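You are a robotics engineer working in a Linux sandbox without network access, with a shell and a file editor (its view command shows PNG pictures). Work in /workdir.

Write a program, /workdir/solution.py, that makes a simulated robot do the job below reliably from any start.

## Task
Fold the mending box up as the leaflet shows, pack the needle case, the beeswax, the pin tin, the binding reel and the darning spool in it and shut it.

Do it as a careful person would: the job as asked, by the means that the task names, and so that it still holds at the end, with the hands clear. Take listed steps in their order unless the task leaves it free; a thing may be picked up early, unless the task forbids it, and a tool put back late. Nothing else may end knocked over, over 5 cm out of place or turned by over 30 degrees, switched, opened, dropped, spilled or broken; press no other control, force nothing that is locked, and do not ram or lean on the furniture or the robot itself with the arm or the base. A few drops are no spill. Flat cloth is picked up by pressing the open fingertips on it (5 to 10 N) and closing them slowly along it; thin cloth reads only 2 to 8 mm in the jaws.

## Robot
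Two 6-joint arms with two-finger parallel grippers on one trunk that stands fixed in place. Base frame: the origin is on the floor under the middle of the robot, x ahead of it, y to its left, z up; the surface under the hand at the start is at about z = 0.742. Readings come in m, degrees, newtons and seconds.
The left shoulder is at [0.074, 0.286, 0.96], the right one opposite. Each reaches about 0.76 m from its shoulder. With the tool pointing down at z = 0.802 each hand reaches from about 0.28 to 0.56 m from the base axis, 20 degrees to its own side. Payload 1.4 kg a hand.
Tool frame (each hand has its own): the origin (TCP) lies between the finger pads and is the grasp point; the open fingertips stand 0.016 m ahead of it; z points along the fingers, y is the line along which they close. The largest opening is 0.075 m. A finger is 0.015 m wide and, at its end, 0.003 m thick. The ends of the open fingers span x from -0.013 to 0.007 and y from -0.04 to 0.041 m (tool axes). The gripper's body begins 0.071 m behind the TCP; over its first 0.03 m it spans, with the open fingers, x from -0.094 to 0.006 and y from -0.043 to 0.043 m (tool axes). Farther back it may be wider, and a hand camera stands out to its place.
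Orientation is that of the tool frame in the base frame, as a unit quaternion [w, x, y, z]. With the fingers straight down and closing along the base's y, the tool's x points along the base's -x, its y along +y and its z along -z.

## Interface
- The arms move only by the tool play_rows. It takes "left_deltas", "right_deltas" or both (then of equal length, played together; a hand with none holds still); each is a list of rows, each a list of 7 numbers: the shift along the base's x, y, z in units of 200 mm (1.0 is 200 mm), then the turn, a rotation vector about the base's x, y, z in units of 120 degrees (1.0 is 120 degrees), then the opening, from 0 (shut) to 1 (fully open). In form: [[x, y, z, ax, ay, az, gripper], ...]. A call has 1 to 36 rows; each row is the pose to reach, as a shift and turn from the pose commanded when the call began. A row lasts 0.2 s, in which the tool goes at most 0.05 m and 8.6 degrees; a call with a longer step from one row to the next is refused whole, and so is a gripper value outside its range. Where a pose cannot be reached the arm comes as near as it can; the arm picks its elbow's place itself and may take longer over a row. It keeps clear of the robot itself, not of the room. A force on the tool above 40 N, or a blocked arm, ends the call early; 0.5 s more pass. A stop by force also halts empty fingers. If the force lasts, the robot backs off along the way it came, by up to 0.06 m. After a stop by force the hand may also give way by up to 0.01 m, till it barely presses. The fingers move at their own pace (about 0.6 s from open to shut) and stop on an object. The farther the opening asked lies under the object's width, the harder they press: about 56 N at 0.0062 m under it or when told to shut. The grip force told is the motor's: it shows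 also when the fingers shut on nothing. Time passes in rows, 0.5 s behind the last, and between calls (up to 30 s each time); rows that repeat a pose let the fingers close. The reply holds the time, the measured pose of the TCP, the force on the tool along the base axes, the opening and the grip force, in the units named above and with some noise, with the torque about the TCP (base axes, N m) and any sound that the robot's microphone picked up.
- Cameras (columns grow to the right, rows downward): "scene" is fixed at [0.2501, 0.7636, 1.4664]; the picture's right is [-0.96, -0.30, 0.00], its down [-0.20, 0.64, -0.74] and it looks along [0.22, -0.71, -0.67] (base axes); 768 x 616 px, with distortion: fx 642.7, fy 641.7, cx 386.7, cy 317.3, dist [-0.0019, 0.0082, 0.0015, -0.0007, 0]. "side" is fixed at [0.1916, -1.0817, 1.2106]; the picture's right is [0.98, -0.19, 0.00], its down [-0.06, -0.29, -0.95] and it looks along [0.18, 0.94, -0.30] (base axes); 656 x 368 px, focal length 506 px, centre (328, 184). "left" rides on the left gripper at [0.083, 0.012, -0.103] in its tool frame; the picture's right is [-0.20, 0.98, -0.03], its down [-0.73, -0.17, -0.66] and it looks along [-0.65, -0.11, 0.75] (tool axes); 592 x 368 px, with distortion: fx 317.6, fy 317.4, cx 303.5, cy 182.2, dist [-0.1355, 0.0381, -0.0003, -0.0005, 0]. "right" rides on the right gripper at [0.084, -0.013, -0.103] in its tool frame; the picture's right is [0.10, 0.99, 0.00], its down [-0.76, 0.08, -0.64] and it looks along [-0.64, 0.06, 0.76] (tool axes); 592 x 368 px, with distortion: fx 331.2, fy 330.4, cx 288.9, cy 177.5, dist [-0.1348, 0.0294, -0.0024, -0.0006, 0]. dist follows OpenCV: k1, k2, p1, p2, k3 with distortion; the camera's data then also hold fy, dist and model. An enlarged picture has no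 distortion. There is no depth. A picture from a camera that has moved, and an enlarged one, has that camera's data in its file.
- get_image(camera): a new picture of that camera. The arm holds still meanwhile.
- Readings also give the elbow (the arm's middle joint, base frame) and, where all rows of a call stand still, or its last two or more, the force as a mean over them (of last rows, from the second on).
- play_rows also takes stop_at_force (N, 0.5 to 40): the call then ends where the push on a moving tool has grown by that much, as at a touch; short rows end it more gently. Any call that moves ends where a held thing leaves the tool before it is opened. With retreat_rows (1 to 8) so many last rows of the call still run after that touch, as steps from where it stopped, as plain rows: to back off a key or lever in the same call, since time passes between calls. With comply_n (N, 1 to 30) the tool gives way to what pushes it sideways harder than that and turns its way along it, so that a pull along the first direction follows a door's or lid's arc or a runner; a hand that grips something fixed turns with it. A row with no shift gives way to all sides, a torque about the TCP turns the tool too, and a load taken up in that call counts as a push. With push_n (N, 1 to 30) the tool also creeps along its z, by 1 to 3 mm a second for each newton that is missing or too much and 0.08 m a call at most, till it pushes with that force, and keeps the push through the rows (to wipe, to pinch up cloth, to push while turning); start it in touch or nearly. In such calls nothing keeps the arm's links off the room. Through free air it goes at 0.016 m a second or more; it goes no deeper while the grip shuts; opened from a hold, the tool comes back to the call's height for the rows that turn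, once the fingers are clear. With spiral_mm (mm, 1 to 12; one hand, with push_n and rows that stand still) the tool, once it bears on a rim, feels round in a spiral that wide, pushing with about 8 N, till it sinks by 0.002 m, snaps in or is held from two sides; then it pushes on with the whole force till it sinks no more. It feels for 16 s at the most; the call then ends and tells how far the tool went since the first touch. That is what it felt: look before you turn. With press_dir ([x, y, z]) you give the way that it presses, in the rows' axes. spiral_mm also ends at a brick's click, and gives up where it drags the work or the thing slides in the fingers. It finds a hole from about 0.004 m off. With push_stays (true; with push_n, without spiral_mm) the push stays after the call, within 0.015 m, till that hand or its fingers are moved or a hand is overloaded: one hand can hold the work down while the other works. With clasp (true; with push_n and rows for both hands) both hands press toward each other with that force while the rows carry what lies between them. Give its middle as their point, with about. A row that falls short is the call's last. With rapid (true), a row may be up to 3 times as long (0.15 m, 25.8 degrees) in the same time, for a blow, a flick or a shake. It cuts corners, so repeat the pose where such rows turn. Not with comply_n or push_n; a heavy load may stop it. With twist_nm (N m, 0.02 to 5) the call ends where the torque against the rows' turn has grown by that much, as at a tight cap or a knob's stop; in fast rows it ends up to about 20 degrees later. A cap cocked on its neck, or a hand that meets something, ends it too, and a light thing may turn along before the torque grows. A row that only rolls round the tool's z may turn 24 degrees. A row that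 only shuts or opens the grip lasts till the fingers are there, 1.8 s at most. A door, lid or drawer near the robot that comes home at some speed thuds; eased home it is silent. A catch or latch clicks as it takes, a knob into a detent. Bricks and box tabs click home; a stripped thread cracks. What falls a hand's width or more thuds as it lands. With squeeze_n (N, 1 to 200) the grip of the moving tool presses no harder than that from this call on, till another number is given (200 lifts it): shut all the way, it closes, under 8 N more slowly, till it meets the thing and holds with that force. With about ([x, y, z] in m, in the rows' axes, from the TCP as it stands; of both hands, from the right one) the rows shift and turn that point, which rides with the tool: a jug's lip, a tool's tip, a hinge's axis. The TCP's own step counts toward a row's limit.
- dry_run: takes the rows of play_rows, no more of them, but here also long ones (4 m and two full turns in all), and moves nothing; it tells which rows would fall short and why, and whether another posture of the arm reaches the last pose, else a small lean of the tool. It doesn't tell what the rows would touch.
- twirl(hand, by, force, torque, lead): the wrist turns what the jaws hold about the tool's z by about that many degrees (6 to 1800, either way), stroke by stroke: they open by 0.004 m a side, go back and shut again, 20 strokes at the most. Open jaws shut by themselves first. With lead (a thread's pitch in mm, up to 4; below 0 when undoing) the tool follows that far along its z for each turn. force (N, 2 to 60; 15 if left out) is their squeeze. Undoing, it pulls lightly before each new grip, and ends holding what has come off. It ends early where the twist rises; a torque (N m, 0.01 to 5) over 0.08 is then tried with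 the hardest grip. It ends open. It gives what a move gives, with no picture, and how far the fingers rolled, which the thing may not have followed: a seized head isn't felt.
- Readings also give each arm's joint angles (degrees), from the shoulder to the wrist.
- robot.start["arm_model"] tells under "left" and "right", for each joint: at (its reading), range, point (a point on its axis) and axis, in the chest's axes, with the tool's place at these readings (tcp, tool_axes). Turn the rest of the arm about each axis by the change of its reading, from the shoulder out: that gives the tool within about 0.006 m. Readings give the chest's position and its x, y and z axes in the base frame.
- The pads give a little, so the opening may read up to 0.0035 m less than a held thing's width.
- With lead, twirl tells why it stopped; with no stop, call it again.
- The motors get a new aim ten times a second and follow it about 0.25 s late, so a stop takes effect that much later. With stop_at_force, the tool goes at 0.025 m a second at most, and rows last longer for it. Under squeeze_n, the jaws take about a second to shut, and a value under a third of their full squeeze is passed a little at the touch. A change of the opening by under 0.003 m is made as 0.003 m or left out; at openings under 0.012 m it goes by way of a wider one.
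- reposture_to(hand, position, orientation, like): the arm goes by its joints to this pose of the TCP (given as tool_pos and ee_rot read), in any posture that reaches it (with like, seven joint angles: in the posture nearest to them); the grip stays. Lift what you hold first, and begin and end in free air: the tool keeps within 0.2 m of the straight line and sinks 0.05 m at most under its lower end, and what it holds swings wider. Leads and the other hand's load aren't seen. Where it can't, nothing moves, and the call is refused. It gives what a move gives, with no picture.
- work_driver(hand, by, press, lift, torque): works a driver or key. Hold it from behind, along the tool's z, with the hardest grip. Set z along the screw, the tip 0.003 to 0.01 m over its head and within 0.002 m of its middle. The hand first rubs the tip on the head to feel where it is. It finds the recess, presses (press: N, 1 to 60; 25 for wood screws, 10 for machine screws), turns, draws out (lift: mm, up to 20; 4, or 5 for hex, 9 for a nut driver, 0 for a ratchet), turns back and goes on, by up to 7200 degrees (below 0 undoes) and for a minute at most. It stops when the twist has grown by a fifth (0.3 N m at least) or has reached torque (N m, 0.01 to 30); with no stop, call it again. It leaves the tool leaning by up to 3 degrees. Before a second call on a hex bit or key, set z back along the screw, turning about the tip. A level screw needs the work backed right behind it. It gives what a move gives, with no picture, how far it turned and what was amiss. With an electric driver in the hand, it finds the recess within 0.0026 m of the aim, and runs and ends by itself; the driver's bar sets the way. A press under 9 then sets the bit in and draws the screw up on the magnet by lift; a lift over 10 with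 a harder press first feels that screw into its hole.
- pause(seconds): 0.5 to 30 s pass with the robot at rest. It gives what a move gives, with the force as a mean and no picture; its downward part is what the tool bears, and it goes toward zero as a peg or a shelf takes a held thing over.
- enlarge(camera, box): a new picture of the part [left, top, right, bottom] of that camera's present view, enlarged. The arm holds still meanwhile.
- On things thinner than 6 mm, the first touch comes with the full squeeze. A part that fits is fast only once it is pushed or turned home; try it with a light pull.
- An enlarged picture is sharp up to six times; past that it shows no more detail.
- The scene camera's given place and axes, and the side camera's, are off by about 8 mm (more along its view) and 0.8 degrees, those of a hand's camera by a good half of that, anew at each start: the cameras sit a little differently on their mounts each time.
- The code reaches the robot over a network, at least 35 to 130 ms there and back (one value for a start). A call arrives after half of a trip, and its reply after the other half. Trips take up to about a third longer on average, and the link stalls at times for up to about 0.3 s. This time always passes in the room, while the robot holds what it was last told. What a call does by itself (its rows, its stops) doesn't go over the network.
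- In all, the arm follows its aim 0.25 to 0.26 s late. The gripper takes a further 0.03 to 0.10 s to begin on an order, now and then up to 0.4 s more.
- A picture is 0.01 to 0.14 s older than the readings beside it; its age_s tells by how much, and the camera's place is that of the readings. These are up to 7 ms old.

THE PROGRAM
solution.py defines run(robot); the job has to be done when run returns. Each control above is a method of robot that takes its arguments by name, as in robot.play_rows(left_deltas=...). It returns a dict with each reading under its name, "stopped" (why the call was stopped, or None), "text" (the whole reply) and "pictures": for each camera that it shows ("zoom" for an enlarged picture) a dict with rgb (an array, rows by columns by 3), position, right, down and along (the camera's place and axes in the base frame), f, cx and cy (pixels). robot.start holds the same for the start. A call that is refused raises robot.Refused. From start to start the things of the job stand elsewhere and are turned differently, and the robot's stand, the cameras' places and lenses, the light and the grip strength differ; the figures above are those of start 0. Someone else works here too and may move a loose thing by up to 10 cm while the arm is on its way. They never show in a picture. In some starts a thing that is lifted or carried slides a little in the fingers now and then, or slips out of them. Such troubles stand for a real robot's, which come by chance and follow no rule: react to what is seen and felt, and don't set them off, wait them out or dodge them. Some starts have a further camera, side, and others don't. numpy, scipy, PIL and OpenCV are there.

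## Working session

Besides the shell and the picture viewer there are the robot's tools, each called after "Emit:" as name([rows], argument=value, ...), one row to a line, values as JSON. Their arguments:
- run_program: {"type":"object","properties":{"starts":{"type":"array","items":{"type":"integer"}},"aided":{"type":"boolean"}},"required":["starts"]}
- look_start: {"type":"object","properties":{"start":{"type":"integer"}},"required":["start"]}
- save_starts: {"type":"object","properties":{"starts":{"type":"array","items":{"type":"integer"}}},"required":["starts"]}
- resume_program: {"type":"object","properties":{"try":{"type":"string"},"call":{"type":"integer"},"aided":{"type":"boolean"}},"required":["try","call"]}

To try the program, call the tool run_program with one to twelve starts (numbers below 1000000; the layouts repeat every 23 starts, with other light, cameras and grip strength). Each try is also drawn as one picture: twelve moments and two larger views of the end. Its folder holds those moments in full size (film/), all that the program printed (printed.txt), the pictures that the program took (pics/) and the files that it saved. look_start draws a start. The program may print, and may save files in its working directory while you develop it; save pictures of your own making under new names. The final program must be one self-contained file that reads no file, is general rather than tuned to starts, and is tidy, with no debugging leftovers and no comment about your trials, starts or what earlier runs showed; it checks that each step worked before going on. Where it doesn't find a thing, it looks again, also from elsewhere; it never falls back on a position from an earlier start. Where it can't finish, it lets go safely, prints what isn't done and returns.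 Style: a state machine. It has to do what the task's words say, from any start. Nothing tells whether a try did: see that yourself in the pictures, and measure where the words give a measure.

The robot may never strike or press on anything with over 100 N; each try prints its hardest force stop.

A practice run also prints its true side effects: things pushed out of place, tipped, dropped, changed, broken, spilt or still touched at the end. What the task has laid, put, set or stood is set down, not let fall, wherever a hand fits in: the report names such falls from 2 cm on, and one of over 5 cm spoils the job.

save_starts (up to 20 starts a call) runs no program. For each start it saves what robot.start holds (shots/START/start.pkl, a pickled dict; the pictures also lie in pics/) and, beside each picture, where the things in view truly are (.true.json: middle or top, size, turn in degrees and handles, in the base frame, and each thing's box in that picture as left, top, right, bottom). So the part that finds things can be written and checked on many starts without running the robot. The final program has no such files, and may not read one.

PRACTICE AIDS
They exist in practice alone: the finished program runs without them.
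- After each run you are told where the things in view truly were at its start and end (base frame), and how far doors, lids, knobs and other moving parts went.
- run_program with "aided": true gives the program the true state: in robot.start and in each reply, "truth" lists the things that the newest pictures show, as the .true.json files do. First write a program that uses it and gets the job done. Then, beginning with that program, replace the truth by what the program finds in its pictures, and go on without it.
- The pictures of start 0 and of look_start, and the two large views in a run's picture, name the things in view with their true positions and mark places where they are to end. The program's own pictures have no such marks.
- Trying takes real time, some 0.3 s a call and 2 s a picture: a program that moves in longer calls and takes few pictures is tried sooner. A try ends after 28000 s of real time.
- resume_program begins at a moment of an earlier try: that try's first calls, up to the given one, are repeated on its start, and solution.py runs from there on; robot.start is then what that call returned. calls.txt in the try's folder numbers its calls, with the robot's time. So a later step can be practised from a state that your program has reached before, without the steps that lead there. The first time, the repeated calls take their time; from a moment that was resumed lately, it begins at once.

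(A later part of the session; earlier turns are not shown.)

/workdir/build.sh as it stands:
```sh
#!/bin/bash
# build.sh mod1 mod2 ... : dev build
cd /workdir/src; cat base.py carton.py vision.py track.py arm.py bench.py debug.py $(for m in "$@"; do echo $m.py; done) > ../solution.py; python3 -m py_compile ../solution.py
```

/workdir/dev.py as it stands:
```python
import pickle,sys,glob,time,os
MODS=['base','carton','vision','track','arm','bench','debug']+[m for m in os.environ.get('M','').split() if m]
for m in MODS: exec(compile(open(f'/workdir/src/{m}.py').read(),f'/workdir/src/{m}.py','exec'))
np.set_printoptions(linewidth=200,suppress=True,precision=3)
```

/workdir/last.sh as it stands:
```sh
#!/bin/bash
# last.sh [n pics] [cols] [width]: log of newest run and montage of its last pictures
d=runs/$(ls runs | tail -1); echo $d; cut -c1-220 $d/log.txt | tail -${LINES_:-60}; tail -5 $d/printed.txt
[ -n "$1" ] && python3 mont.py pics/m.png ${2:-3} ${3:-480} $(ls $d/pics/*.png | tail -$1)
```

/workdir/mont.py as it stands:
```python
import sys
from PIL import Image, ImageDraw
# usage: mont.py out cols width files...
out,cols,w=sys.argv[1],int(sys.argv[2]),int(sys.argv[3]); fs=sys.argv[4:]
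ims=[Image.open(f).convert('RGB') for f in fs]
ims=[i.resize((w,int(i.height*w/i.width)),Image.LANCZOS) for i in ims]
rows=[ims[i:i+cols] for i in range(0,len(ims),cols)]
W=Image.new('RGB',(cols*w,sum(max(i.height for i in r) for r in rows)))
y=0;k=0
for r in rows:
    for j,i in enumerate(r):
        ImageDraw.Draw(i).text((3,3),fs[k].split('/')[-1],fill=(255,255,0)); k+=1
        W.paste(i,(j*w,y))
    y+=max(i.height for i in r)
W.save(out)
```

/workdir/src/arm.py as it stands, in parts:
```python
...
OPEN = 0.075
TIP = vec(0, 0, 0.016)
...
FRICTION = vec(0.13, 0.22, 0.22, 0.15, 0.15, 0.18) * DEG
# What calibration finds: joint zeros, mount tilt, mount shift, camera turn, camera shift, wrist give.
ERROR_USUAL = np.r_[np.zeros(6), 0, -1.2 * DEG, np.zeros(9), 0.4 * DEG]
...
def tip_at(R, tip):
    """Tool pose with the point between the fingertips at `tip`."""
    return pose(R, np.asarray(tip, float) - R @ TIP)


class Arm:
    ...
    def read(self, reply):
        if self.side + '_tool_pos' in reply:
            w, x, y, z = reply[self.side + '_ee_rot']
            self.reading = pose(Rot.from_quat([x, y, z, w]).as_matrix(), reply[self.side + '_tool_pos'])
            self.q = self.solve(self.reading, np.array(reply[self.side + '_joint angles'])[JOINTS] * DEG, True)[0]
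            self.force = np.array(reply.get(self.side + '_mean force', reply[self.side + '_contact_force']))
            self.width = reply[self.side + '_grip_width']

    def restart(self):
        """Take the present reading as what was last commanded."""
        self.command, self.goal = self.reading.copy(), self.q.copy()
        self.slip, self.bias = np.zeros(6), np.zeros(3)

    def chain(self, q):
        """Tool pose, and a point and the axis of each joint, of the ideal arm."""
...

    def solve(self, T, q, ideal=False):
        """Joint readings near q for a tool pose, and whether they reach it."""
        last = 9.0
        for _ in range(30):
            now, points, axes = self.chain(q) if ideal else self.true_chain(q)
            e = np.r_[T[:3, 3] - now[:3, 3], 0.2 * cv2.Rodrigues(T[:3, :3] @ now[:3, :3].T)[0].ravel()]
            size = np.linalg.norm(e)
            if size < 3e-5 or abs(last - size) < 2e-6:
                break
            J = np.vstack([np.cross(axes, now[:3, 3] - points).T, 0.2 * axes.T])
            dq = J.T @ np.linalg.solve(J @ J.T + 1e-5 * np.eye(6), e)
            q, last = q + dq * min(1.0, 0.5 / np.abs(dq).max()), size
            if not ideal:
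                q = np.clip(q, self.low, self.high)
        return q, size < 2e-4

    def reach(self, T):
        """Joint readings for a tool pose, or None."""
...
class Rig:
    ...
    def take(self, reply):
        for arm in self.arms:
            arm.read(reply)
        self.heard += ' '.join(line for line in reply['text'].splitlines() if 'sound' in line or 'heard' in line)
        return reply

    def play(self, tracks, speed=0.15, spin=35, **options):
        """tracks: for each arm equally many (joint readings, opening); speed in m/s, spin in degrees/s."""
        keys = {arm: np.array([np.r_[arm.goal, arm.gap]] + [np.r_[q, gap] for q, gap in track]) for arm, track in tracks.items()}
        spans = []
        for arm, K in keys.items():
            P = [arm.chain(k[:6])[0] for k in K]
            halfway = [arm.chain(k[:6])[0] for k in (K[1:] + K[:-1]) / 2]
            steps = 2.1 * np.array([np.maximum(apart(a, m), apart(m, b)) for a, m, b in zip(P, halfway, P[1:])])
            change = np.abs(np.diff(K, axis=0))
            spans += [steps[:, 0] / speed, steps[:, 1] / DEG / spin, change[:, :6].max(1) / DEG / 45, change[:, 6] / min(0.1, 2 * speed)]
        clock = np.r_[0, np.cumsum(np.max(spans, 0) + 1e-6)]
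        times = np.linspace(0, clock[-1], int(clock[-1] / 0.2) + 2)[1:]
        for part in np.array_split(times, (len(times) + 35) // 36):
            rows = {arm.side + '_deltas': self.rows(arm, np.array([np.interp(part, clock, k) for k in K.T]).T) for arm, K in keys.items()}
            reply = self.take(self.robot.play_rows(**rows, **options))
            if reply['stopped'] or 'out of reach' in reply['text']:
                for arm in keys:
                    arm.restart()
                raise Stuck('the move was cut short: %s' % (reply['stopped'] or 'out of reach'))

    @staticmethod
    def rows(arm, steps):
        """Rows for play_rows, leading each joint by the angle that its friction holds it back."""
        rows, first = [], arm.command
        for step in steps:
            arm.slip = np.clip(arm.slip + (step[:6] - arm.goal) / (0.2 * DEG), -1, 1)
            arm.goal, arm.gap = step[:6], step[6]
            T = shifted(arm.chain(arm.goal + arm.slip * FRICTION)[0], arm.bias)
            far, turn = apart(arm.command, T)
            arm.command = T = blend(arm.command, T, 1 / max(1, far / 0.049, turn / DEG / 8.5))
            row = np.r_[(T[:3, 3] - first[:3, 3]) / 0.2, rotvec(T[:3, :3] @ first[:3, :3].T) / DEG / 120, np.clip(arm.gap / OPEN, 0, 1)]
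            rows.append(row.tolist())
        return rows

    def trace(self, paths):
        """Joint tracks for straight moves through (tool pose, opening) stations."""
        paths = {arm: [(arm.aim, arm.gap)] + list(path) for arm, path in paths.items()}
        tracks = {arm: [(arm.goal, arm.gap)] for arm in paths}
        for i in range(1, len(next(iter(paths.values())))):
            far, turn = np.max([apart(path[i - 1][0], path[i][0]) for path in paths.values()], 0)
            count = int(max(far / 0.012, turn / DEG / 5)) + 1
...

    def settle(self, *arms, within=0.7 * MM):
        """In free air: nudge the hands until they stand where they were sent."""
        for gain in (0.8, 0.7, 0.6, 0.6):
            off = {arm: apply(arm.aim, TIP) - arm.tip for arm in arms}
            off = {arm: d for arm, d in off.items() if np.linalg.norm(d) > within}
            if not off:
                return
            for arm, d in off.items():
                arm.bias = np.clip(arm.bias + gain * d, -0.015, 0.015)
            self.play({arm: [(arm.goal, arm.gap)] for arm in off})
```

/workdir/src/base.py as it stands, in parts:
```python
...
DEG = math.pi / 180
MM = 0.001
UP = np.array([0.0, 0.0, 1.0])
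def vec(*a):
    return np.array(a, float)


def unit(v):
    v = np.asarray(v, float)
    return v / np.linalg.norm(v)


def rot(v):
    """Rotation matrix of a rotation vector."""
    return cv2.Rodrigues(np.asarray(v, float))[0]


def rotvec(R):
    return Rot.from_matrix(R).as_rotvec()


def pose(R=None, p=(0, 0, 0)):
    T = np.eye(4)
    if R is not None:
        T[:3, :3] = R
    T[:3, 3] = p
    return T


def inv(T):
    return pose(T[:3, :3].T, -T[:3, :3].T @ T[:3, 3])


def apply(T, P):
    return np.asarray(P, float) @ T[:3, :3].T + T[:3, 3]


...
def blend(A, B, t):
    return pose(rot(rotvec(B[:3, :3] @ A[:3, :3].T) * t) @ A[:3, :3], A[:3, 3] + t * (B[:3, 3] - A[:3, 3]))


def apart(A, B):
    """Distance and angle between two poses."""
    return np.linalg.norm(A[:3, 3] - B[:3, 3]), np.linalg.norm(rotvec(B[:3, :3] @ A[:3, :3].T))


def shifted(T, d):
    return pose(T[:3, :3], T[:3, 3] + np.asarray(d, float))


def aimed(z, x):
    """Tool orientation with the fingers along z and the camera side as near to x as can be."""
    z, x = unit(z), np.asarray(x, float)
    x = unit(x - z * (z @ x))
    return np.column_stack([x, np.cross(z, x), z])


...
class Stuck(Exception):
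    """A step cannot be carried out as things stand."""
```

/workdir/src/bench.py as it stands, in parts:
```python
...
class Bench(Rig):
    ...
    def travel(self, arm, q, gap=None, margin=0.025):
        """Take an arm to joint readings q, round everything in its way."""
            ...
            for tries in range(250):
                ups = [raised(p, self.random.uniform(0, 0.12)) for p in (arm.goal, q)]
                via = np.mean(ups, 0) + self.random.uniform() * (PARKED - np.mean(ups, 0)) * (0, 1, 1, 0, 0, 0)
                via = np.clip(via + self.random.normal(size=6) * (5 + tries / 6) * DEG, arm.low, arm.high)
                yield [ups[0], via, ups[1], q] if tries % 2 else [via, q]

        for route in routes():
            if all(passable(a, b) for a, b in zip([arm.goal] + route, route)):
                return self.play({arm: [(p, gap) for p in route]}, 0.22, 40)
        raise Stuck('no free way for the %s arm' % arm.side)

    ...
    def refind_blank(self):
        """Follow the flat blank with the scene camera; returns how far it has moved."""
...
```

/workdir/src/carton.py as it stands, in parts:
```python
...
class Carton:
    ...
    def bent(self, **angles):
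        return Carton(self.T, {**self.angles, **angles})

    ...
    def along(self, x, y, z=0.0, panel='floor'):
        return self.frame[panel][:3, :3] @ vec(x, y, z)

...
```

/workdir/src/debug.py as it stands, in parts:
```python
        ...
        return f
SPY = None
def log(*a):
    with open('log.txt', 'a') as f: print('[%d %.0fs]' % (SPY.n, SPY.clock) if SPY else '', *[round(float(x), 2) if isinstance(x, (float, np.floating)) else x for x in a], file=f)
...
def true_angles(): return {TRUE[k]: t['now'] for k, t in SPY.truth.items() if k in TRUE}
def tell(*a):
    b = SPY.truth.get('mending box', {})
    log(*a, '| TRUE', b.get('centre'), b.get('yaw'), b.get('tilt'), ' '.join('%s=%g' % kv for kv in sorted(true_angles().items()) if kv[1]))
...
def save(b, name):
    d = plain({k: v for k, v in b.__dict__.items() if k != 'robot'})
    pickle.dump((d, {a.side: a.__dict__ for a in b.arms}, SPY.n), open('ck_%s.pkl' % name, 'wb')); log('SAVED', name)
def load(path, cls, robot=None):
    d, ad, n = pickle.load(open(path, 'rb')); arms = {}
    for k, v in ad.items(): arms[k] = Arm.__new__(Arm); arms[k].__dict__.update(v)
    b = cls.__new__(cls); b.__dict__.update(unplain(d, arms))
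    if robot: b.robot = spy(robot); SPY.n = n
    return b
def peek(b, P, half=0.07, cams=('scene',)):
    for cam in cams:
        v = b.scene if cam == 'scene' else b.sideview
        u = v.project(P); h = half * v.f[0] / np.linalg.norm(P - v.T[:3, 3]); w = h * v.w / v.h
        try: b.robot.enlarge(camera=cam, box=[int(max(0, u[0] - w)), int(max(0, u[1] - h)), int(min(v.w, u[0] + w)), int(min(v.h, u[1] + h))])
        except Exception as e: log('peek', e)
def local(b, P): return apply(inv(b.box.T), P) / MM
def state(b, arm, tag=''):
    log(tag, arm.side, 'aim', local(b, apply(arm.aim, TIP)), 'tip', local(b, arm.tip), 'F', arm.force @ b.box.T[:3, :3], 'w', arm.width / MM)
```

View /workdir/pics/m.png

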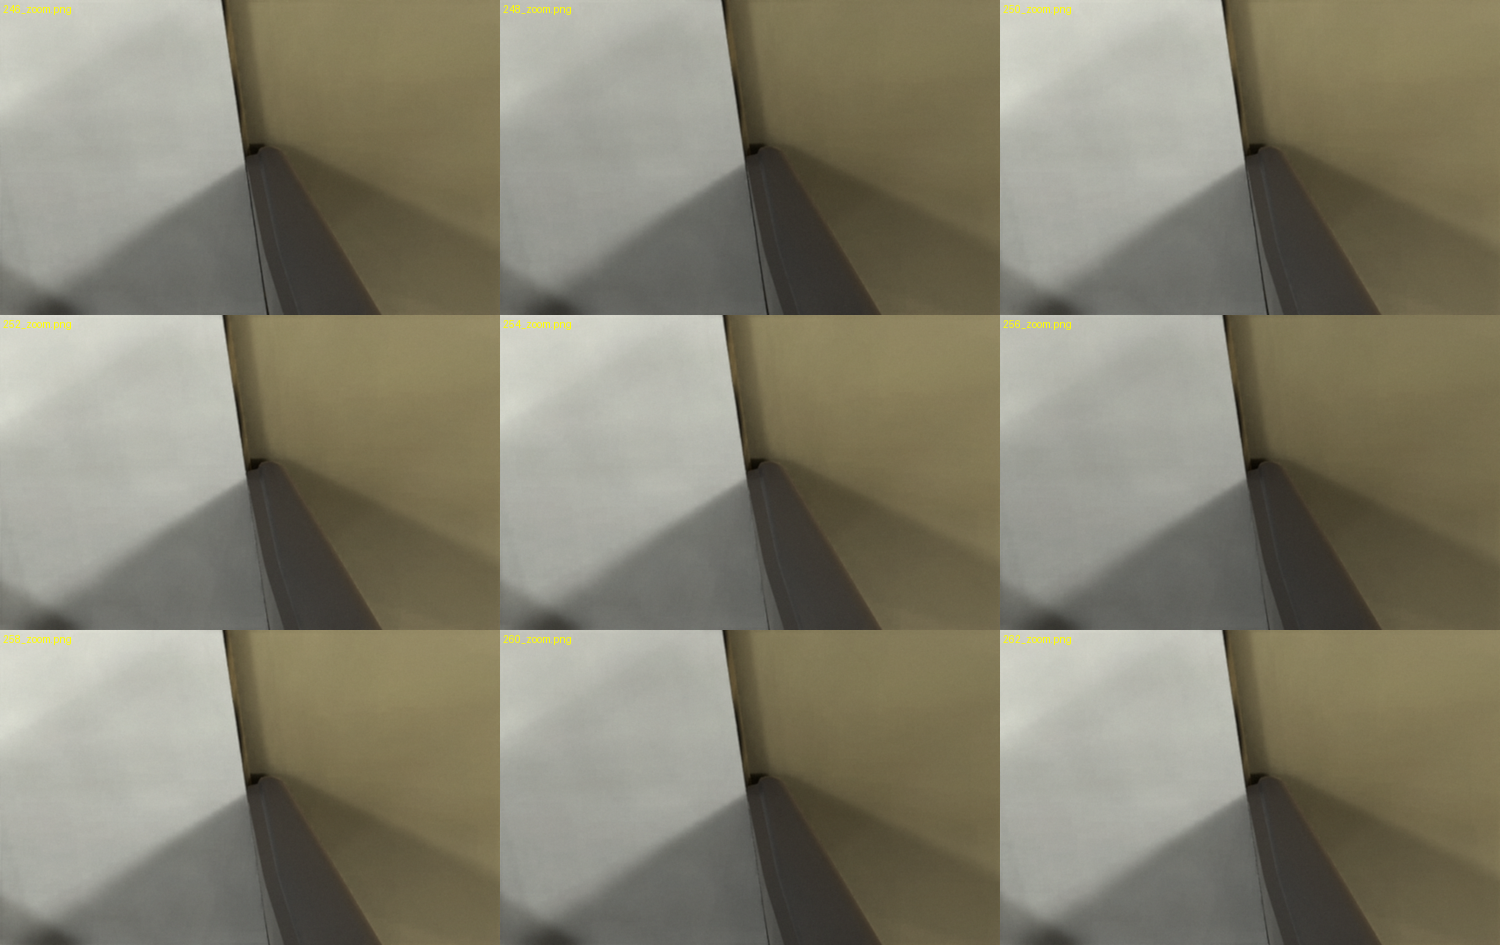

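```bash
cd /workdir && python3 - <<'EOF'
s=open('src/arm.py').read()
s=s.replace("""# What calibration finds""","""STIFFNESS = vec(80, 80, 80, 10, 10, 10)
# What calibration finds""")
s=s.replace("""        self.slip, self.bias = np.zeros(6), np.zeros(3)
""","""        self.slip, self.bias, self.push = np.zeros(6), np.zeros(3), np.zeros(3)
""")
s=s.replace("""    def solve(self, T, q, ideal=False):""","""    def lean(self, q, push):
        \"\"\"How far each joint must be sent beyond q for the fingertips to push with this force.\"\"\"
        T, points, axes = self.chain(q)
        return np.cross(axes, apply(T, TIP) - points) @ push / STIFFNESS

    def solve(self, T, q, ideal=False):""")
a=s.index("    def play(self"); e=s.index("    def settle(self")
s=s[:a]+'''    def play(self, tracks, speed=0.15, spin=35, **options):
        """tracks: for each arm equally many (joint readings, opening, push); speed in m/s, spin in degrees/s."""
        keys = {arm: np.array([np.r_[key] for key in [(arm.goal, arm.gap, arm.push)] + track]) for arm, track in tracks.items()}
        spans = []
        for arm, K in keys.items():
            P = [arm.chain(k[:6])[0] for k in K]
            halfway = [arm.chain(k[:6])[0] for k in (K[1:] + K[:-1]) / 2]
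            steps = 2.1 * np.array([np.maximum(apart(a, m), apart(m, b)) for a, m, b in zip(P, halfway, P[1:])])
            change = np.abs(np.diff(K, axis=0))
            spans += [steps[:, 0] / speed, steps[:, 1] / DEG / spin, change[:, :6].max(1) / DEG / 45,
                      change[:, 6] / min(0.1, 2 * speed), change[:, 7:].max(1) / 12]
        clock = np.r_[0, np.cumsum(np.max(spans, 0) + 1e-6)]
        times = np.linspace(0, clock[-1], int(clock[-1] / 0.2) + 2)[1:]
        for part in np.array_split(times, (len(times) + 35) // 36):
            rows = {arm.side + '_deltas': self.rows(arm, np.array([np.interp(part, clock, k) for k in K.T]).T) for arm, K in keys.items()}
            reply = self.take(self.robot.play_rows(**rows, **options))
            for arm in keys: REC.append((arm.side, arm.q, arm.solve(arm.command, arm.q, True)[0], arm.force, reply[arm.side + '_ft_torque']))  #D
            if reply['stopped'] or 'out of reach' in reply['text']:
                for arm in keys:
                    arm.restart()
                raise Stuck('the move was cut short: %s' % (reply['stopped'] or 'out of reach'))

    @staticmethod
    def rows(arm, steps):
        """Rows for play_rows, leading each joint by the angle that friction and the push hold it back."""
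        rows, first = [], arm.command
        for step in steps:
            arm.slip = np.clip(arm.slip + (step[:6] - arm.goal) / (0.2 * DEG), -1, 1)
            arm.goal, arm.gap, arm.push = step[:6], step[6], step[7:]
            T = shifted(arm.chain(arm.goal + arm.slip * FRICTION + arm.lean(arm.goal, arm.push))[0], arm.bias)
            far, turn = apart(arm.command, T)
            arm.command = T = blend(arm.command, T, 1 / max(1, far / 0.049, turn / DEG / 8.5))
            row = np.r_[(T[:3, 3] - first[:3, 3]) / 0.2, rotvec(T[:3, :3] @ first[:3, :3].T) / DEG / 120, np.clip(arm.gap / OPEN, 0, 1)]
            rows.append(row.tolist())
        return rows

    def trace(self, paths):
        """Joint tracks for straight moves through (tool pose, opening, push) stations."""
        paths = {arm: [(arm.aim, arm.gap, arm.push)] + list(path) for arm, path in paths.items()}
        tracks = {arm: [(arm.goal,)] for arm in paths}
        for i in range(1, len(next(iter(paths.values())))):
            far, turn = np.max([apart(path[i - 1][0], path[i][0]) for path in paths.values()], 0)
            count = int(max(far / 0.012, turn / DEG / 5)) + 1
            for arm, path in paths.items():
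                (A, a, f), (B, b, g) = path[i - 1], path[i]
                for t in np.arange(1, count + 1) / count:
                    q, ok = arm.solve(blend(A, B, t), tracks[arm][-1][0])
                    if not ok:
                        raise Stuck('the %s hand cannot reach' % arm.side)
                    tracks[arm].append((q, a + t * (b - a), f + t * (g - f)))
        return {arm: track[1:] for arm, track in tracks.items()}

    def follow(self, paths, speed=0.1, **options):
        self.play(self.trace(paths), speed, **options)

    def move(self, arm, *poses, gap=None, push=np.zeros(3), speed=0.1, **options):
        self.follow({arm: [(T, arm.gap if gap is None else gap, push) for T in poses or [arm.aim]]}, speed, **options)

'''+s[e:]
s=s.replace("self.play({arm: [(arm.goal, arm.gap)] for arm in off})","self.play({arm: [(arm.goal, arm.gap, arm.push)] for arm in off})")
open('src/arm.py','w').write(s)
s=open('src/bench.py').read()
s=s.replace("[(p, gap) for p in route]","[(p, gap, np.zeros(3)) for p in route]")
open('src/bench.py','w').write(s)
s=open('src/debug.py').read()
s=s.replace("SPY = None\n","SPY = None; REC = []\n",1)
s=s.replace("log('SAVED', name)","log('SAVED', name); pickle.dump(REC, open('rec.pkl', 'wb'))")
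s=s.replace("arms[k].__dict__.update(v)","arms[k].__dict__.update({'push': np.zeros(3), **v})")
open('src/debug.py','w').write(s)
EOF
cat > src/e.py <<'EOF'

def run(robot):
    b = load('/workdir/runs/009_start15/ck_cal.pkl', Bench, robot)
    box, L, R = b.box, b.left, b.right
    L.restart()
    P = box.at(10, 0, 6)
    out = unit((P - R.point[0]) * (1, 1, 0))
    RR = aimed(-UP + 0.6 * out, -out)
    b.travel(R, R.reach(tip_at(RR, P + UP * 0.04)), 0.0)
    b.move(R, tip_at(RR, P + UP * 0.004), speed=0.05); b.settle(R); state(b, R)
    b.move(R, tip_at(RR, P), speed=0.05); state(b, R)
    for f in (5, 10, 15, 20):
        b.move(R, push=-f * UP); state(b, R)
    log(b.refind_blank() / MM); box = b.box
    RL = aimed(-UP + 0.3 * box.along(1, 0), box.along(0, -1))
    b.travel(L, L.reach(tip_at(RL, box.at(-146, 0, 40))), 0.0)
    for gap, tilt, push in ((0.03, 20, 6), (0.03, 25, 10), (0.03, 15, 10)):
        RL = aimed(-UP + math.tan(tilt * DEG) * box.along(1, 0), box.along(0, -1))
        m = -np.sign(RL[:, 1] @ box.along(1, 0))
        pad = vec(0, m * gap / 2 if gap else -m * 0.003, 0.016)
        at = lambda x, z: pose(RL, box.at(x, 0, z) - RL @ pad)
        where = lambda tag: log(tag, 'aim', local(b, apply(L.aim, pad)), 'is', local(b, apply(L.T, pad)), 'F', L.force @ box.T[:3, :3], 'rot', rotvec(L.T[:3, :3] @ RL.T) @ box.T[:3, :3] / DEG, true_angles().get('sideL'))
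        log('== gap, tilt, push', gap, tilt, push)
        z0 = -1.5 + (3 if gap else 6) * math.sin(tilt * DEG)
        b.move(L, at(-145, 25), at(-140, 8), gap=gap); b.settle(L)
        b.move(L, at(-140, z0), speed=0.03); b.move(L, at(-135, z0), push=-3 * UP, speed=0.02); where('down')
        b.move(L, at(-134, z0), push=box.along(push, 0, -3), speed=0.02); where('in')
        for a in (0, 3, 6, 9, 12, 16, 20, 25, 30, 35, 40):
            c, s = math.cos(a * DEG), math.sin(a * DEG)
            b.move(L, at(-91.5 - 42.5 * c, z0 + 42.5 * s), push=box.along(push * c, 0, -push * s))
            peek(b, box.at(-120, 0, 10), 0.05, ('side',)); where('up')
            if local(b, apply(L.T, pad))[0] > -91.5 - 42.5 * c + 15: break
        b.move(L, at(-150, 30))
        peek(b, box.at(-120, 0, 10), 0.05, ('side',)); tell()
        if true_angles().get('sideL', 0) > 5: break
    save(b, 'b')
EOF
./build.sh e
```

```text
(no output)
```

Emit:
resume_program(try="009_start15", call=55, aided=true)

```text
start 15: the program ran to its end; ended at 149 s after 86 calls; force stops 0; side effects: pb box is still touched; picture: runs/015_start15/film.png
truly, at the start (base frame, m): mending box middle [0.429, 0.131, 0.738], turned -84.0 degrees; needle case middle [0.561, -0.161, 0.755], turned -140.0 degrees; mending box inside top [0.431, 0.131, 0.74], turned -84.0 degrees; beeswax middle [0.521, -0.253, 0.755], turned -96.0 degrees; pin tin middle [0.437, -0.237, 0.756], turned -166.0 degrees; binding reel middle [0.414, -0.116, 0.756], turned 93.0 degrees; darning spool middle [0.47, -0.139, 0.76], turned 156.0 degrees; notions board middle [0.486, -0.185, 0.741], turned 50.0 degrees; mending box inner wall middle [0.282, 0.115, 0.738], turned to 0.0 degrees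 (shut 90.0, open 0.0); mending box wall top middle [0.307, 0.117, 0.738], turned to -0.0 degrees (shut 90.0, open 0.0); mending box front wall middle [0.331, 0.12, 0.738], turned to -0.0 degrees (shut 90.0, open 0.0); mending box right front ear middle [0.342, 0.008, 0.738], turned to -0.0 degrees (shut 90.0, open 0.0); mending box left front ear middle [0.317, 0.232, 0.738], turned to -0.0 degrees (shut 90.0, open 0.0); mending box right side middle [0.442, 0.019, 0.738], turned to 0.0 degrees (shut 90.0, open 0.0); mending box left side middle [0.416, 0.244, 0.738], turned to 0.0 degrees (shut 90.0, open 0.0); mending box back wall middle [0.527, 0.142, 0.738], turned to -0.0 degrees (shut 90.0, open 0.0)
truly, at the end (base frame, m): mending box middle [0.429, 0.13, 0.738], turned -84.0 degrees; needle case middle [0.561, -0.161, 0.755], turned -140.0 degrees; mending box inside top [0.431, 0.13, 0.74], turned -84.0 degrees; beeswax middle [0.521, -0.253, 0.755], turned -96.0 degrees; pin tin middle [0.437, -0.237, 0.756], turned -166.0 degrees; binding reel middle [0.414, -0.116, 0.756], turned 93.0 degrees; darning spool middle [0.47, -0.139, 0.76], turned 156.0 degrees; mending box left side middle [0.417, 0.242, 0.739], turned to 0.0 degrees (shut 90.0, open 0.0); mending box front wall middle [0.331, 0.119, 0.739], turned to 0.0 degrees (shut 90.0, open 0.0); mending box right side middle [0.441, 0.017, 0.738], turned to 0.0 degrees (shut 90.0, open 0.0); mending box back wall middle [0.527, 0.14, 0.738], turned to 0.0 degrees (shut 90.0, open 0.0); mending box left back ear middle [0.514, 0.253, 0.739], turned to 0.0 degrees (shut 90.0, open 0.0); mending box wall top middle [0.307, 0.116, 0.739], turned to -0.0 degrees (shut 90.0, open 0.0); mending box left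 front ear middle [0.317, 0.231, 0.739], turned to 0.0 degrees (shut 90.0, open 0.0); mending box right front ear middle [0.342, 0.007, 0.739], turned to 0.0 degrees (shut 90.0, open 0.0); mending box inner wall middle [0.282, 0.114, 0.739], turned to -0.0 degrees (shut 90.0, open 0.0)
truly, parts that move: mending box inner wall turns from 90 (shut) to 0 (open) degrees: 0 at the start, 0 to 0 on the way, -0 at the end; mending box wall top turns from 90 (shut) to 0 (open) degrees: -0 at the start, -0 to -0 on the way, -0 at the end; mending box front wall turns from 90 (shut) to 0 (open) degrees: -0 at the start, -0 to -0 on the way, 0 at the end; mending box right front ear turns from 90 (shut) to 0 (open) degrees: -0 at the start, -0 to -0 on the way, 0 at the end; mending box left front ear turns from 90 (shut) to 0 (open) degrees: -0 at the start, -0 to -0 on the way, 0 at the end; mending box right side turns from 90 (shut) to 0 (open) degrees: 0 at the start, 0 to 0 on the way, 0 at the end; mending box left side turns from 90 (shut) to 0 (open) degrees: 0 at the start, 0 to 11.3 on the way, 0 at the end; mending box back wall turns from 90 (shut) to 0 (open) degrees: -0 at the start, -0 to -0 on the way, 0 at the end
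```

```bash
cd /workdir && ./last.sh; cat > kp.py <<'EOF'
from dev import *
d='runs/'+sorted(os.listdir('runs'))[-1]
b=load('runs/009_start15/ck_cal.pkl',Bench); REC=pickle.load(open(d+'/rec.pkl','rb'))
for arm in b.arms:
    E=[];Tq=[]
    for side,q,qc,F,M in REC:
        if side!=arm.side: continue
        T,p,a=arm.chain(q); tau=-(np.cross(a,T[:3,3]-p)@F+a@np.array(M)); E.append(qc-q);Tq.append(tau)
    E=np.array(E);Tq=np.array(Tq)
    for j in range(6):
        k=np.polyfit(E[:,j],Tq[:,j],1); print(arm.side,j,k,np.std(Tq[:,j]-np.polyval(k,E[:,j])),np.ptp(E[:,j])/DEG)
EOF
python3 kp.py
```

```text
runs/015_start15
[59 91s]  right aim [10. -0. 10.] tip [ 9.53 -0.2  10.04] F [ 2.36 -2.28  0.2 ] w 0.0
[60 92s]  right aim [10.01 -0.01  6.  ] tip [ 9.66 -0.39  6.74] F [-0.17 -1.49  1.2 ] w 0.0
[61 93s]  right aim [10.01 -0.01  6.  ] tip [10.38 -1.3   4.53] F [-1.52  1.68  6.7 ] w 0.0
[62 94s]  right aim [10.01 -0.01  6.  ] tip [10.3  -2.54  3.22] F [-4.04  2.57  8.5 ] w 0.0
[63 96s]  right aim [10.01 -0.01  6.  ] tip [12.13 -4.08  1.03] F [-0.2   0.93 14.1 ] w 0.0
[64 97s]  right aim [10.01 -0.01  6.  ] tip [13.78 -6.35 -1.97] F [-1.1   0.93 19.2 ] w 0.0
[65 97s] 0.04
[66 100s] == gap, tilt, push 0.03 20 6
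[72 105s] down aim [-135.     -0.     -0.47] is [-139.71    0.21   -0.57] F [-1.32  1.66  4.7 ] rot [-0.09  0.37 -0.18] 0.0
[73 106s] in aim [-134.     -0.01   -0.47] is [-130.88    0.18    0.04] F [-6.26  1.62  4.1 ] rot [-0.17 -0.88 -0.07] -0.0
[75 107s] up aim [-134.     -0.01   -0.47] is [-130.8     0.08    0.24] F [-5.61 -0.67  2.  ] rot [-0.07 -0.86 -0.06] 0.0
[77 108s] up aim [-133.94   -0.01    1.75] is [-131.2     0.03    0.73] F [-5.69 -0.46 -1.3 ] rot [-0.06 -0.86 -0.06] 0.1
[79 109s] up aim [-133.77   -0.01    3.97] is [-131.08    0.08    2.23] F [-4.19 -1.44 -1.3 ] rot [-0.39 -0.88 -0.1 ] 1.9
[81 110s] up aim [-133.48   -0.01    6.18] is [-131.08    0.09    2.62] F [-5.7   2.06 -1.1 ] rot [-0.28 -0.88 -0.08] 2.4
[83 111s] up aim [-133.07   -0.01    8.36] is [-130.98   -0.01    3.55] F [-4.08  1.27 -1.  ] rot [-0.24 -0.41 -0.32] 3.5
[85 112s] up aim [-132.35   -0.02   11.24] is [-113.41   -2.53    9.15] F [-0.34 -0.36 -1.1 ] rot [-0.77 -3.6  -1.06] 0.8
[87 113s] | TRUE [0.429, 0.131, 0.738] -84.0 0 sideL=0.8
[87 113s] == gap, tilt, push 0.03 25 10
[92 118s] down aim [-135.     -0.     -0.23] is [-139.12    0.73   -0.48] F [-1.95 -2.09  4.4 ] rot [-0.23  0.72 -0.38] 0.8
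[93 120s] in aim [-134.     -0.01   -0.23] is [-129.35   -0.38    0.44] F [-7.85 -0.01  2.1 ] rot [-0.2  -0.9  -0.35] 0.2
[95 121s] up aim [-134.     -0.01   -0.23] is [-129.15   -0.32    0.93] F [-8.78 -0.21 -0.1 ] rot [-0.41 -0.89 -0.4 ] 0.2
[97 122s] up aim [-133.94   -0.01    1.99] is [-129.32   -0.      2.02] F [-8.09  0.52 -0.7 ] rot [-0.51 -0.89 -0.42] 1.2
[99 123s] up aim [-133.77   -0.01    4.21] is [-129.45   -0.39    2.62] F [-7.2   1.32 -1.1 ] rot [-0.41 -0.89 -0.4 ] 2.1
[101 124s] up aim [-133.48   -0.01    6.42] is [-129.28   -0.71    2.83] F [-8.24  0.13 -1.3 ] rot [-0.49 -0.67 -0.53] 2.4
[103 125s] up aim [-133.07   -0.01    8.61] is [-129.14   -0.36    3.43] F [-7.98  0.61 -1.6 ] rot [-0.52 -0.67 -0.42] 3.2
[105 126s] up aim [-132.35   -0.02   11.48] is [-129.49   -0.57    4.35] F [-8.04 -0.8  -1.7 ] rot [-0.59 -0.08 -0.56] 4.5
[107 126s] up aim [-131.44   -0.02   14.31] is [-129.34   -0.07    6.06] F [-7.06  4.32 -2.6 ] rot [-0.25  0.16 -0.62] 6.5
[109 128s] up aim [-130.02   -0.     17.73] is [-109.37   -2.99   13.32] F [ 0.51 -2.57 -0.6 ] rot [-0.67 -3.43 -1.34] 0.2
[111 129s] | TRUE [0.429, 0.13, 0.738] -84.0 0 sideL=0.2
[111 129s] == gap, tilt, push 0.03 15 10
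[118 136s] down aim [-135.     -0.     -0.72] is [-138.37    2.65   -0.69] F [-1.06 -0.48  2.6 ] rot [-0.07  0.97 -0.48] 0.2
[119 137s] in aim [-134.     -0.01   -0.72] is [-128.35    2.7     0.  ] F [-9.45  0.07  2.2 ] rot [-0.17 -0.85 -0.25] 0.0
[121 138s] up aim [-134.     -0.01   -0.72] is [-128.53    2.93    0.7 ] F [-9.26 -0.86 -0.9 ] rot [-0.17 -0.85 -0.25] 0.4
[123 139s] up aim [-133.94   -0.01    1.5 ] is [-128.7     3.14    1.49] F [-7.49 -0.36 -1.3 ] rot [-0.28 -0.85 -0.26] 1.1
[125 140s] up aim [-133.77   -0.01    3.72] is [-128.6     3.1     1.99] F [-7.85  1.8  -1.6 ] rot [-0.19 -0.85 -0.13] 1.9
[127 141s] up aim [-133.48   -0.01    5.93] is [-128.38    2.95    3.88] F [-8.48  1.57 -2.3 ] rot [-0.14 -0.74 -0.47] 4.1
[129 142s] up aim [-133.07   -0.01    8.11] is [-128.56    3.07    4.38] F [-7.57  0.66 -3.1 ] rot [-0.14 -0.74 -0.47] 4.5
[131 143s] up aim [-132.36   -0.02   10.99] is [-128.48    2.86    6.48] F [-7.28  0.63 -2.3 ] rot [ 0.08 -0.51 -0.45] 7.8
[133 144s] up aim [-131.44   -0.02   13.81] is [-128.12    2.64    7.23] F [-8.83 -1.51 -2.2 ] rot [-0.05 -0.16 -0.35] 9.0
[135 145s] up aim [-130.02   -0.03   17.24] is [-128.14    2.66    7.59] F [-7.19  0.51 -2.9 ] rot [-0.01  0.42 -0.58] 9.1
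[137 146s] up aim [-128.31   -0.03   20.53] is [-127.97    2.75    9.22] F [-7.34  0.93 -2.7 ] rot [ 0.    0.78 -0.71] 11.3
[139 147s] up aim [-126.31   -0.     23.65] is [-96.73  -0.73  18.82] F [-1.03 -2.9  -0.2 ] rot [-0.64 -4.9  -1.54] 0.0
[141 149s] | TRUE [0.429, 0.13, 0.738] -84.0 0 
[141 149s] SAVED b
left 0 [74.559 -0.775] 0.3425850016391819 2.6382187222851896
left 1 [56.645 -0.396] 0.34093238210920673 2.1350496061307136
left 2 [53.32  0.17] 0.5407896337420298 1.4554621563453494
left 3 [6.426 0.084] 0.35029895145583995 2.341420789054039
left 4 [10.361  0.005] 0.13806390162927004 9.491135025894426
left 5 [10.207 -0.192] 0.04050080303279365 2.519824018219101
right 0 [15.378 -0.021] 0.3128560172765976 0.42820165914021036
right 1 [86.452 -0.613] 0.6412892818758842 7.1684999863337895
right 2 [88.149 -0.412] 0.7531879508980216 5.113032195898751
right 3 [15.27  -0.392] 0.6269239627611062 10.677391566797795
right 4 [3.323 0.038] 0.08857657302966832 1.4185726431501302
right 5 [-2.086 -0.041] 0.01751635435813099 0.38394960687149987
```

```bash
cd /workdir
cat > src/e.py <<'EOF'

def edge_lift(b, L, name, edge, inward, gap, tilt, push, angles, xside, follow=1.0):
    box = b.box
    n = box.along(*inward)
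    RL = aimed(-UP + math.tan(tilt * DEG) * n, xside)
    m = -np.sign(RL[:, 1] @ n)
    pad = vec(0, m * gap / 2, 0.016)
    z0 = -1.5 + 3 * math.sin(tilt * DEG)
    at = lambda d, z: pose(RL, box.at(*edge, z) + n * d * MM - RL @ pad)
    where = lambda tag: log(tag, 'aim', local(b, apply(L.aim, pad)), 'is', local(b, apply(L.T, pad)), 'F', L.force @ box.T[:3, :3], true_angles().get(name), true_angles().get('sideL'))
    log('==', name, 'gap, tilt, push', gap, tilt, push)
    b.travel(L, L.reach(at(-5, 30)), gap)
    b.move(L, at(-5, 8)); b.settle(L)
    b.move(L, at(-5, z0), speed=0.03); b.move(L, at(0, z0), push=-4 * UP, speed=0.02); where('down')
    b.move(L, at(1, z0), push=push * n - 4 * UP, speed=0.02); where('in')
    for a in angles:
        M = box.bent(**{name: a}).frame[name] @ inv(box.frame[name])
        P = apply(M, apply(at(1, z0), pad)); Ra = rot(rotvec(M[:3, :3]) * follow) @ RL
        b.move(L, pose(Ra, P - Ra @ pad), push=M[:3, :3] @ n * push)
        b.robot.get_image(camera=L.side); where('up %d' % a)
        if (apply(L.T, pad) - P) @ M[:3, :3] @ n > 0.011: break
    b.move(L, shifted(L.aim, -0.02 * n + 0.02 * UP), shifted(L.aim, -0.02 * n + 0.07 * UP))
    b.robot.get_image(camera=L.side); tell()

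def run(robot):
    b = load('/workdir/runs/015_start15/ck_b.pkl', Bench, robot)
    box, L, R = b.box, b.left, b.right
    edge_lift(b, L, 'sideL', (-135, 0), (1, 0), 0.045, 7, 9, (0, 4, 8, 12, 16, 20, 25, 30, 35, 40), box.along(0, -1))
    if true_angles().get('sideL', 0) < 3:
        edge_lift(b, L, 'earL', (-109, -130), (0, 1), 0.05, 8, 6, (0, 4, 8, 12, 16, 20, 25, 30, 35, 40), box.along(-1, 0), 0.6)
    save(b, 'b')
EOF
./build.sh e
```

```text
(no output)
```

Emit:
resume_program(try="015_start15", call=141, aided=true)

```text
start 15: the program crashed; ended at 182 s after 41 calls; force stops 0; side effects: pb box is still touched; pb box left front ear is still touched; picture: runs/016_start15/film.png
truly, at the start (base frame, m): mending box middle [0.429, 0.131, 0.738], turned -84.0 degrees; needle case middle [0.561, -0.161, 0.755], turned -140.0 degrees; mending box inside top [0.431, 0.131, 0.74], turned -84.0 degrees; beeswax middle [0.521, -0.253, 0.755], turned -96.0 degrees; pin tin middle [0.437, -0.237, 0.756], turned -166.0 degrees; binding reel middle [0.414, -0.116, 0.756], turned 93.0 degrees; darning spool middle [0.47, -0.139, 0.76], turned 156.0 degrees; notions board middle [0.486, -0.185, 0.741], turned 50.0 degrees; mending box inner wall middle [0.282, 0.115, 0.738], turned to 0.0 degrees (shut 90.0, open 0.0); mending box wall top middle [0.307, 0.117, 0.738], turned to -0.0 degrees (shut 90.0, open 0.0); mending box front wall middle [0.331, 0.12, 0.738], turned to -0.0 degrees (shut 90.0, open 0.0); mending box right front ear middle [0.342, 0.008, 0.738], turned to -0.0 degrees (shut 90.0, open 0.0); mending box left front ear middle [0.317, 0.232, 0.738], turned to -0.0 degrees (shut 90.0, open 0.0); mending box right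 side middle [0.442, 0.019, 0.738], turned to 0.0 degrees (shut 90.0, open 0.0); mending box left side middle [0.416, 0.244, 0.738], turned to 0.0 degrees (shut 90.0, open 0.0); mending box back wall middle [0.527, 0.142, 0.738], turned to -0.0 degrees (shut 90.0, open 0.0)
truly, at the end (base frame, m): mending box middle [0.431, 0.128, 0.738], turned -85.0 degrees; needle case middle [0.561, -0.161, 0.755], turned -140.0 degrees; mending box inside top [0.432, 0.128, 0.74], turned -85.0 degrees; beeswax middle [0.521, -0.253, 0.755], turned -96.0 degrees; pin tin middle [0.437, -0.237, 0.756], turned -166.0 degrees; binding reel middle [0.414, -0.116, 0.756], turned 93.0 degrees; darning spool middle [0.47, -0.139, 0.76], turned 156.0 degrees; mending box left front ear middle [0.321, 0.232, 0.739], turned to 0.7 degrees (shut 90.0, open 0.0); mending box front wall middle [0.333, 0.119, 0.739], turned to 0.0 degrees (shut 90.0, open 0.0); mending box right side middle [0.441, 0.015, 0.739], turned to 0.0 degrees (shut 90.0, open 0.0); mending box back wall middle [0.529, 0.137, 0.739], turned to 0.0 degrees (shut 90.0, open 0.0); mending box left side middle [0.421, 0.241, 0.739], turned to 0.2 degrees (shut 90.0, open 0.0); mending box wall top middle [0.308, 0.117, 0.739], turned to 0.0 degrees (shut 90.0, open 0.0); mending box inner wall middle [0.284, 0.115, 0.739], turned to 0.0 degrees (shut 90.0, open 0.0); mending box right front ear middle [0.341, 0.006, 0.739], turned to 0.0 degrees (shut 90.0, open 0.0); mending box right back ear middle [0.538, 0.024, 0.739], turned to 0.0 degrees (shut 90.0, open 0.0)
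truly, parts that move: mending box inner wall turns from 90 (shut) to 0 (open) degrees: 0 at the start, 0 to 0 on the way, 0 at the end; mending box wall top turns from 90 (shut) to 0 (open) degrees: -0 at the start, -0 to -0 on the way, 0 at the end; mending box front wall turns from 90 (shut) to 0 (open) degrees: -0 at the start, -0 to -0 on the way, 0 at the end; mending box right front ear turns from 90 (shut) to 0 (open) degrees: -0 at the start, -0 to -0 on the way, 0 at the end; mending box left front ear turns from 90 (shut) to 0 (open) degrees: -0 at the start, -0 to 0.7 on the way, 0.7 at the end; mending box right side turns from 90 (shut) to 0 (open) degrees: 0 at the start, 0 to 0 on the way, 0 at the end; mending box left side turns from 90 (shut) to 0 (open) degrees: 0 at the start, 0 to 12.1 on the way, 0.2 at the end; mending box back wall turns from 90 (shut) to 0 (open) degrees: -0 at the start, -0 to -0 on the way, 0 at the end
Traceback (most recent call last):
  File "solution.py", line 907, in run
    edge_lift(b, L, 'earL', (-109, -130), (0, 1), 0.05, 8, 6, (0, 4, 8, 12, 16, 20, 25, 30, 35, 40), box.along(-1, 0), 0.6)
    ~~~~~~~~~^^^^^^^^^^^^^^^^^^^^^^^^^^^^^^^^^^^^^^^^^^^^^^^^^^^^^^^^^^^^^^^^^^^^^^^^^^^^^^^^^^^^^^^^^^^^^^^^^^^^^^^^^^^^^^
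  File "solution.py", line 896, in edge_lift
    b.move(L, pose(Ra, P - Ra @ pad), push=M[:3, :3] @ n * push)
    ~~~~~~^^^^^^^^^^^^^^^^^^^^^^^^^^^^^^^^^^^^^^^^^^^^^^^^^^^^^^
  File "solution.py", line 600, in move
    self.follow({arm: [(T, arm.gap if gap is None else gap, push) for T in poses or [arm.aim]]}, speed, **options)
    ~~~~~~~~~~~^^^^^^^^^^^^^^^^^^^^^^^^^^^^^^^^^^^^^^^^^^^^^^^^^^^^^^^^^^^^^^^^^^^^^^^^^^^^^^^^^^^^^^^^^^^^^^^^^^^
  File "solution.py", line 597, in follow
    self.play(self.trace(paths), speed, **options)
    ~~~~~~~~~^^^^^^^^^^^^^^^^^^^^^^^^^^^^^^^^^^^^^
  File "solution.py", line 564, in play
    raise Stuck('the move was cut short: %s' % (reply['stopped'] or 'out of reach'))
<run_path>.Stuck: the move was cut short: out of reach
```

```bash
cd /workdir && ./last.sh
```

```text
runs/016_start15
[141 0s] == sideL gap, tilt, push 0.04 7 9
[147 154s] down aim [-135.     -0.     -1.13] is [-138.51   -0.12   -1.68] F [ 0.06 -2.12  4.3 ] 0.0 0.0
[148 156s] in aim [-134.     -0.     -1.13] is [-128.45   -0.42   -1.43] F [-9.04 -6.02  5.7 ] 0.0 0.0
[150 157s] up 0 aim [-134.     -0.     -1.13] is [-128.49    0.07    0.86] F [-8.4  -5.69  0.3 ] 1.9 1.9
[152 158s] up 4 aim [-133.98    0.      1.83] is [-127.98    0.2     2.54] F [-7.27 -1.09 -0.7 ] 3.9 3.9
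[154 159s] up 8 aim [-133.74    0.      4.79] is [-127.96    0.24    2.13] F [-8.78 -2.02  1.  ] 3.7 3.7
[156 160s] up 12 aim [-133.31    0.      7.73] is [-127.24    0.52    4.97] F [-10.16  -3.48   0.8 ] 7.6 7.6
[158 160s] up 16 aim [-132.66    0.02   10.62] is [-126.87    0.61    8.01] F [-9.73 -0.61  3.9 ] 12.1 12.1
[160 162s] up 20 aim [-131.82    0.01   13.47] is [-95.74   7.88   7.69] F [0.87 4.13 0.  ] 0.0 0.0
[162 164s] | TRUE [0.429, 0.129, 0.738] -84.0 0 
[162 164s] == earL gap, tilt, push 0.05 8 6
[168 174s] down aim [-109.   -130.     -1.08] is [-110.35 -133.47   -1.98] F [-0.06 -1.4   3.9 ] 0.0 0.0
[169 175s] in aim [-109.   -129.     -1.08] is [-110.41 -125.96   -0.81] F [-1.55 -6.57  1.5 ] 0.0 0.0
[171 176s] up 0 aim [-109.   -129.     -1.08] is [-110.52 -124.26   -0.37] F [-0.96 -5.83  2.  ] 0.6 0.2
[173 177s] up 4 aim [-109.   -128.94    2.81] is [-110.85 -124.02   -0.27] F [-0.49 -5.18 -0.2 ] 0.6 0.2
[175 178s] up 8 aim [-109.   -128.6     6.69] is [-110.85 -124.02   -0.27] F [-1.23 -4.59 -0.1 ] 0.6 0.2
[177 179s] up 12 aim [-108.99 -127.99   10.54] is [-110.84 -123.92   -0.27] F [-0.87 -4.13  0.  ] 0.6 0.2
[179 180s] up 16 aim [-108.99 -127.12   14.34] is [-110.84 -123.92   -0.17] F [-1.8  -5.23 -0.6 ] 0.7 0.2
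[181 181s] up 20 aim [-109.   -126.     18.07] is [-110.96 -123.78   -0.21] F [-1.19 -4.29  1.  ] 0.7 0.2
[182 182s]   REPLY ['left hand out of reach, approached as far as the arm can: row 1 (row 1: the arm would meet the other arm; short by 0.002 m and 3.0 degrees)']
    self.play(self.trace(paths), speed, **options)
    ~~~~~~~~~^^^^^^^^^^^^^^^^^^^^^^^^^^^^^^^^^^^^^
  File "solution.py", line 564, in play
    raise Stuck('the move was cut short: %s' % (reply['stopped'] or 'out of reach'))
<run_path>.Stuck: the move was cut short: out of reach
```

```bash
cd /workdir && d=runs/016_start15; python3 mont.py pics/m.png 3 480 $(ls $d/pics/*.png | tail -13 | head -6) $(ls $d/pics/*.png | tail -6 | sed -n '1p;6p') $(ls $d/film/*.png | tail -4); for f in $(ls $d/pics/*left.json | tail -6); do python3 -c "
import json;j=json.load(open('$f'));print(j['position'],j['along'])"; done
```

```text
[0.2928, 0.3083, 0.8667] [0.0988, -0.6223, -0.7765]
[0.2928, 0.3084, 0.8667] [0.0991, -0.6224, -0.7764]
[0.2928, 0.3084, 0.8668] [0.0993, -0.6223, -0.7764]
[0.2929, 0.3084, 0.8668] [0.0995, -0.6221, -0.7765]
[0.2929, 0.3084, 0.8668] [0.0997, -0.622, -0.7766]
[0.2929, 0.3084, 0.8668] [0.1, -0.6219, -0.7767]
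```

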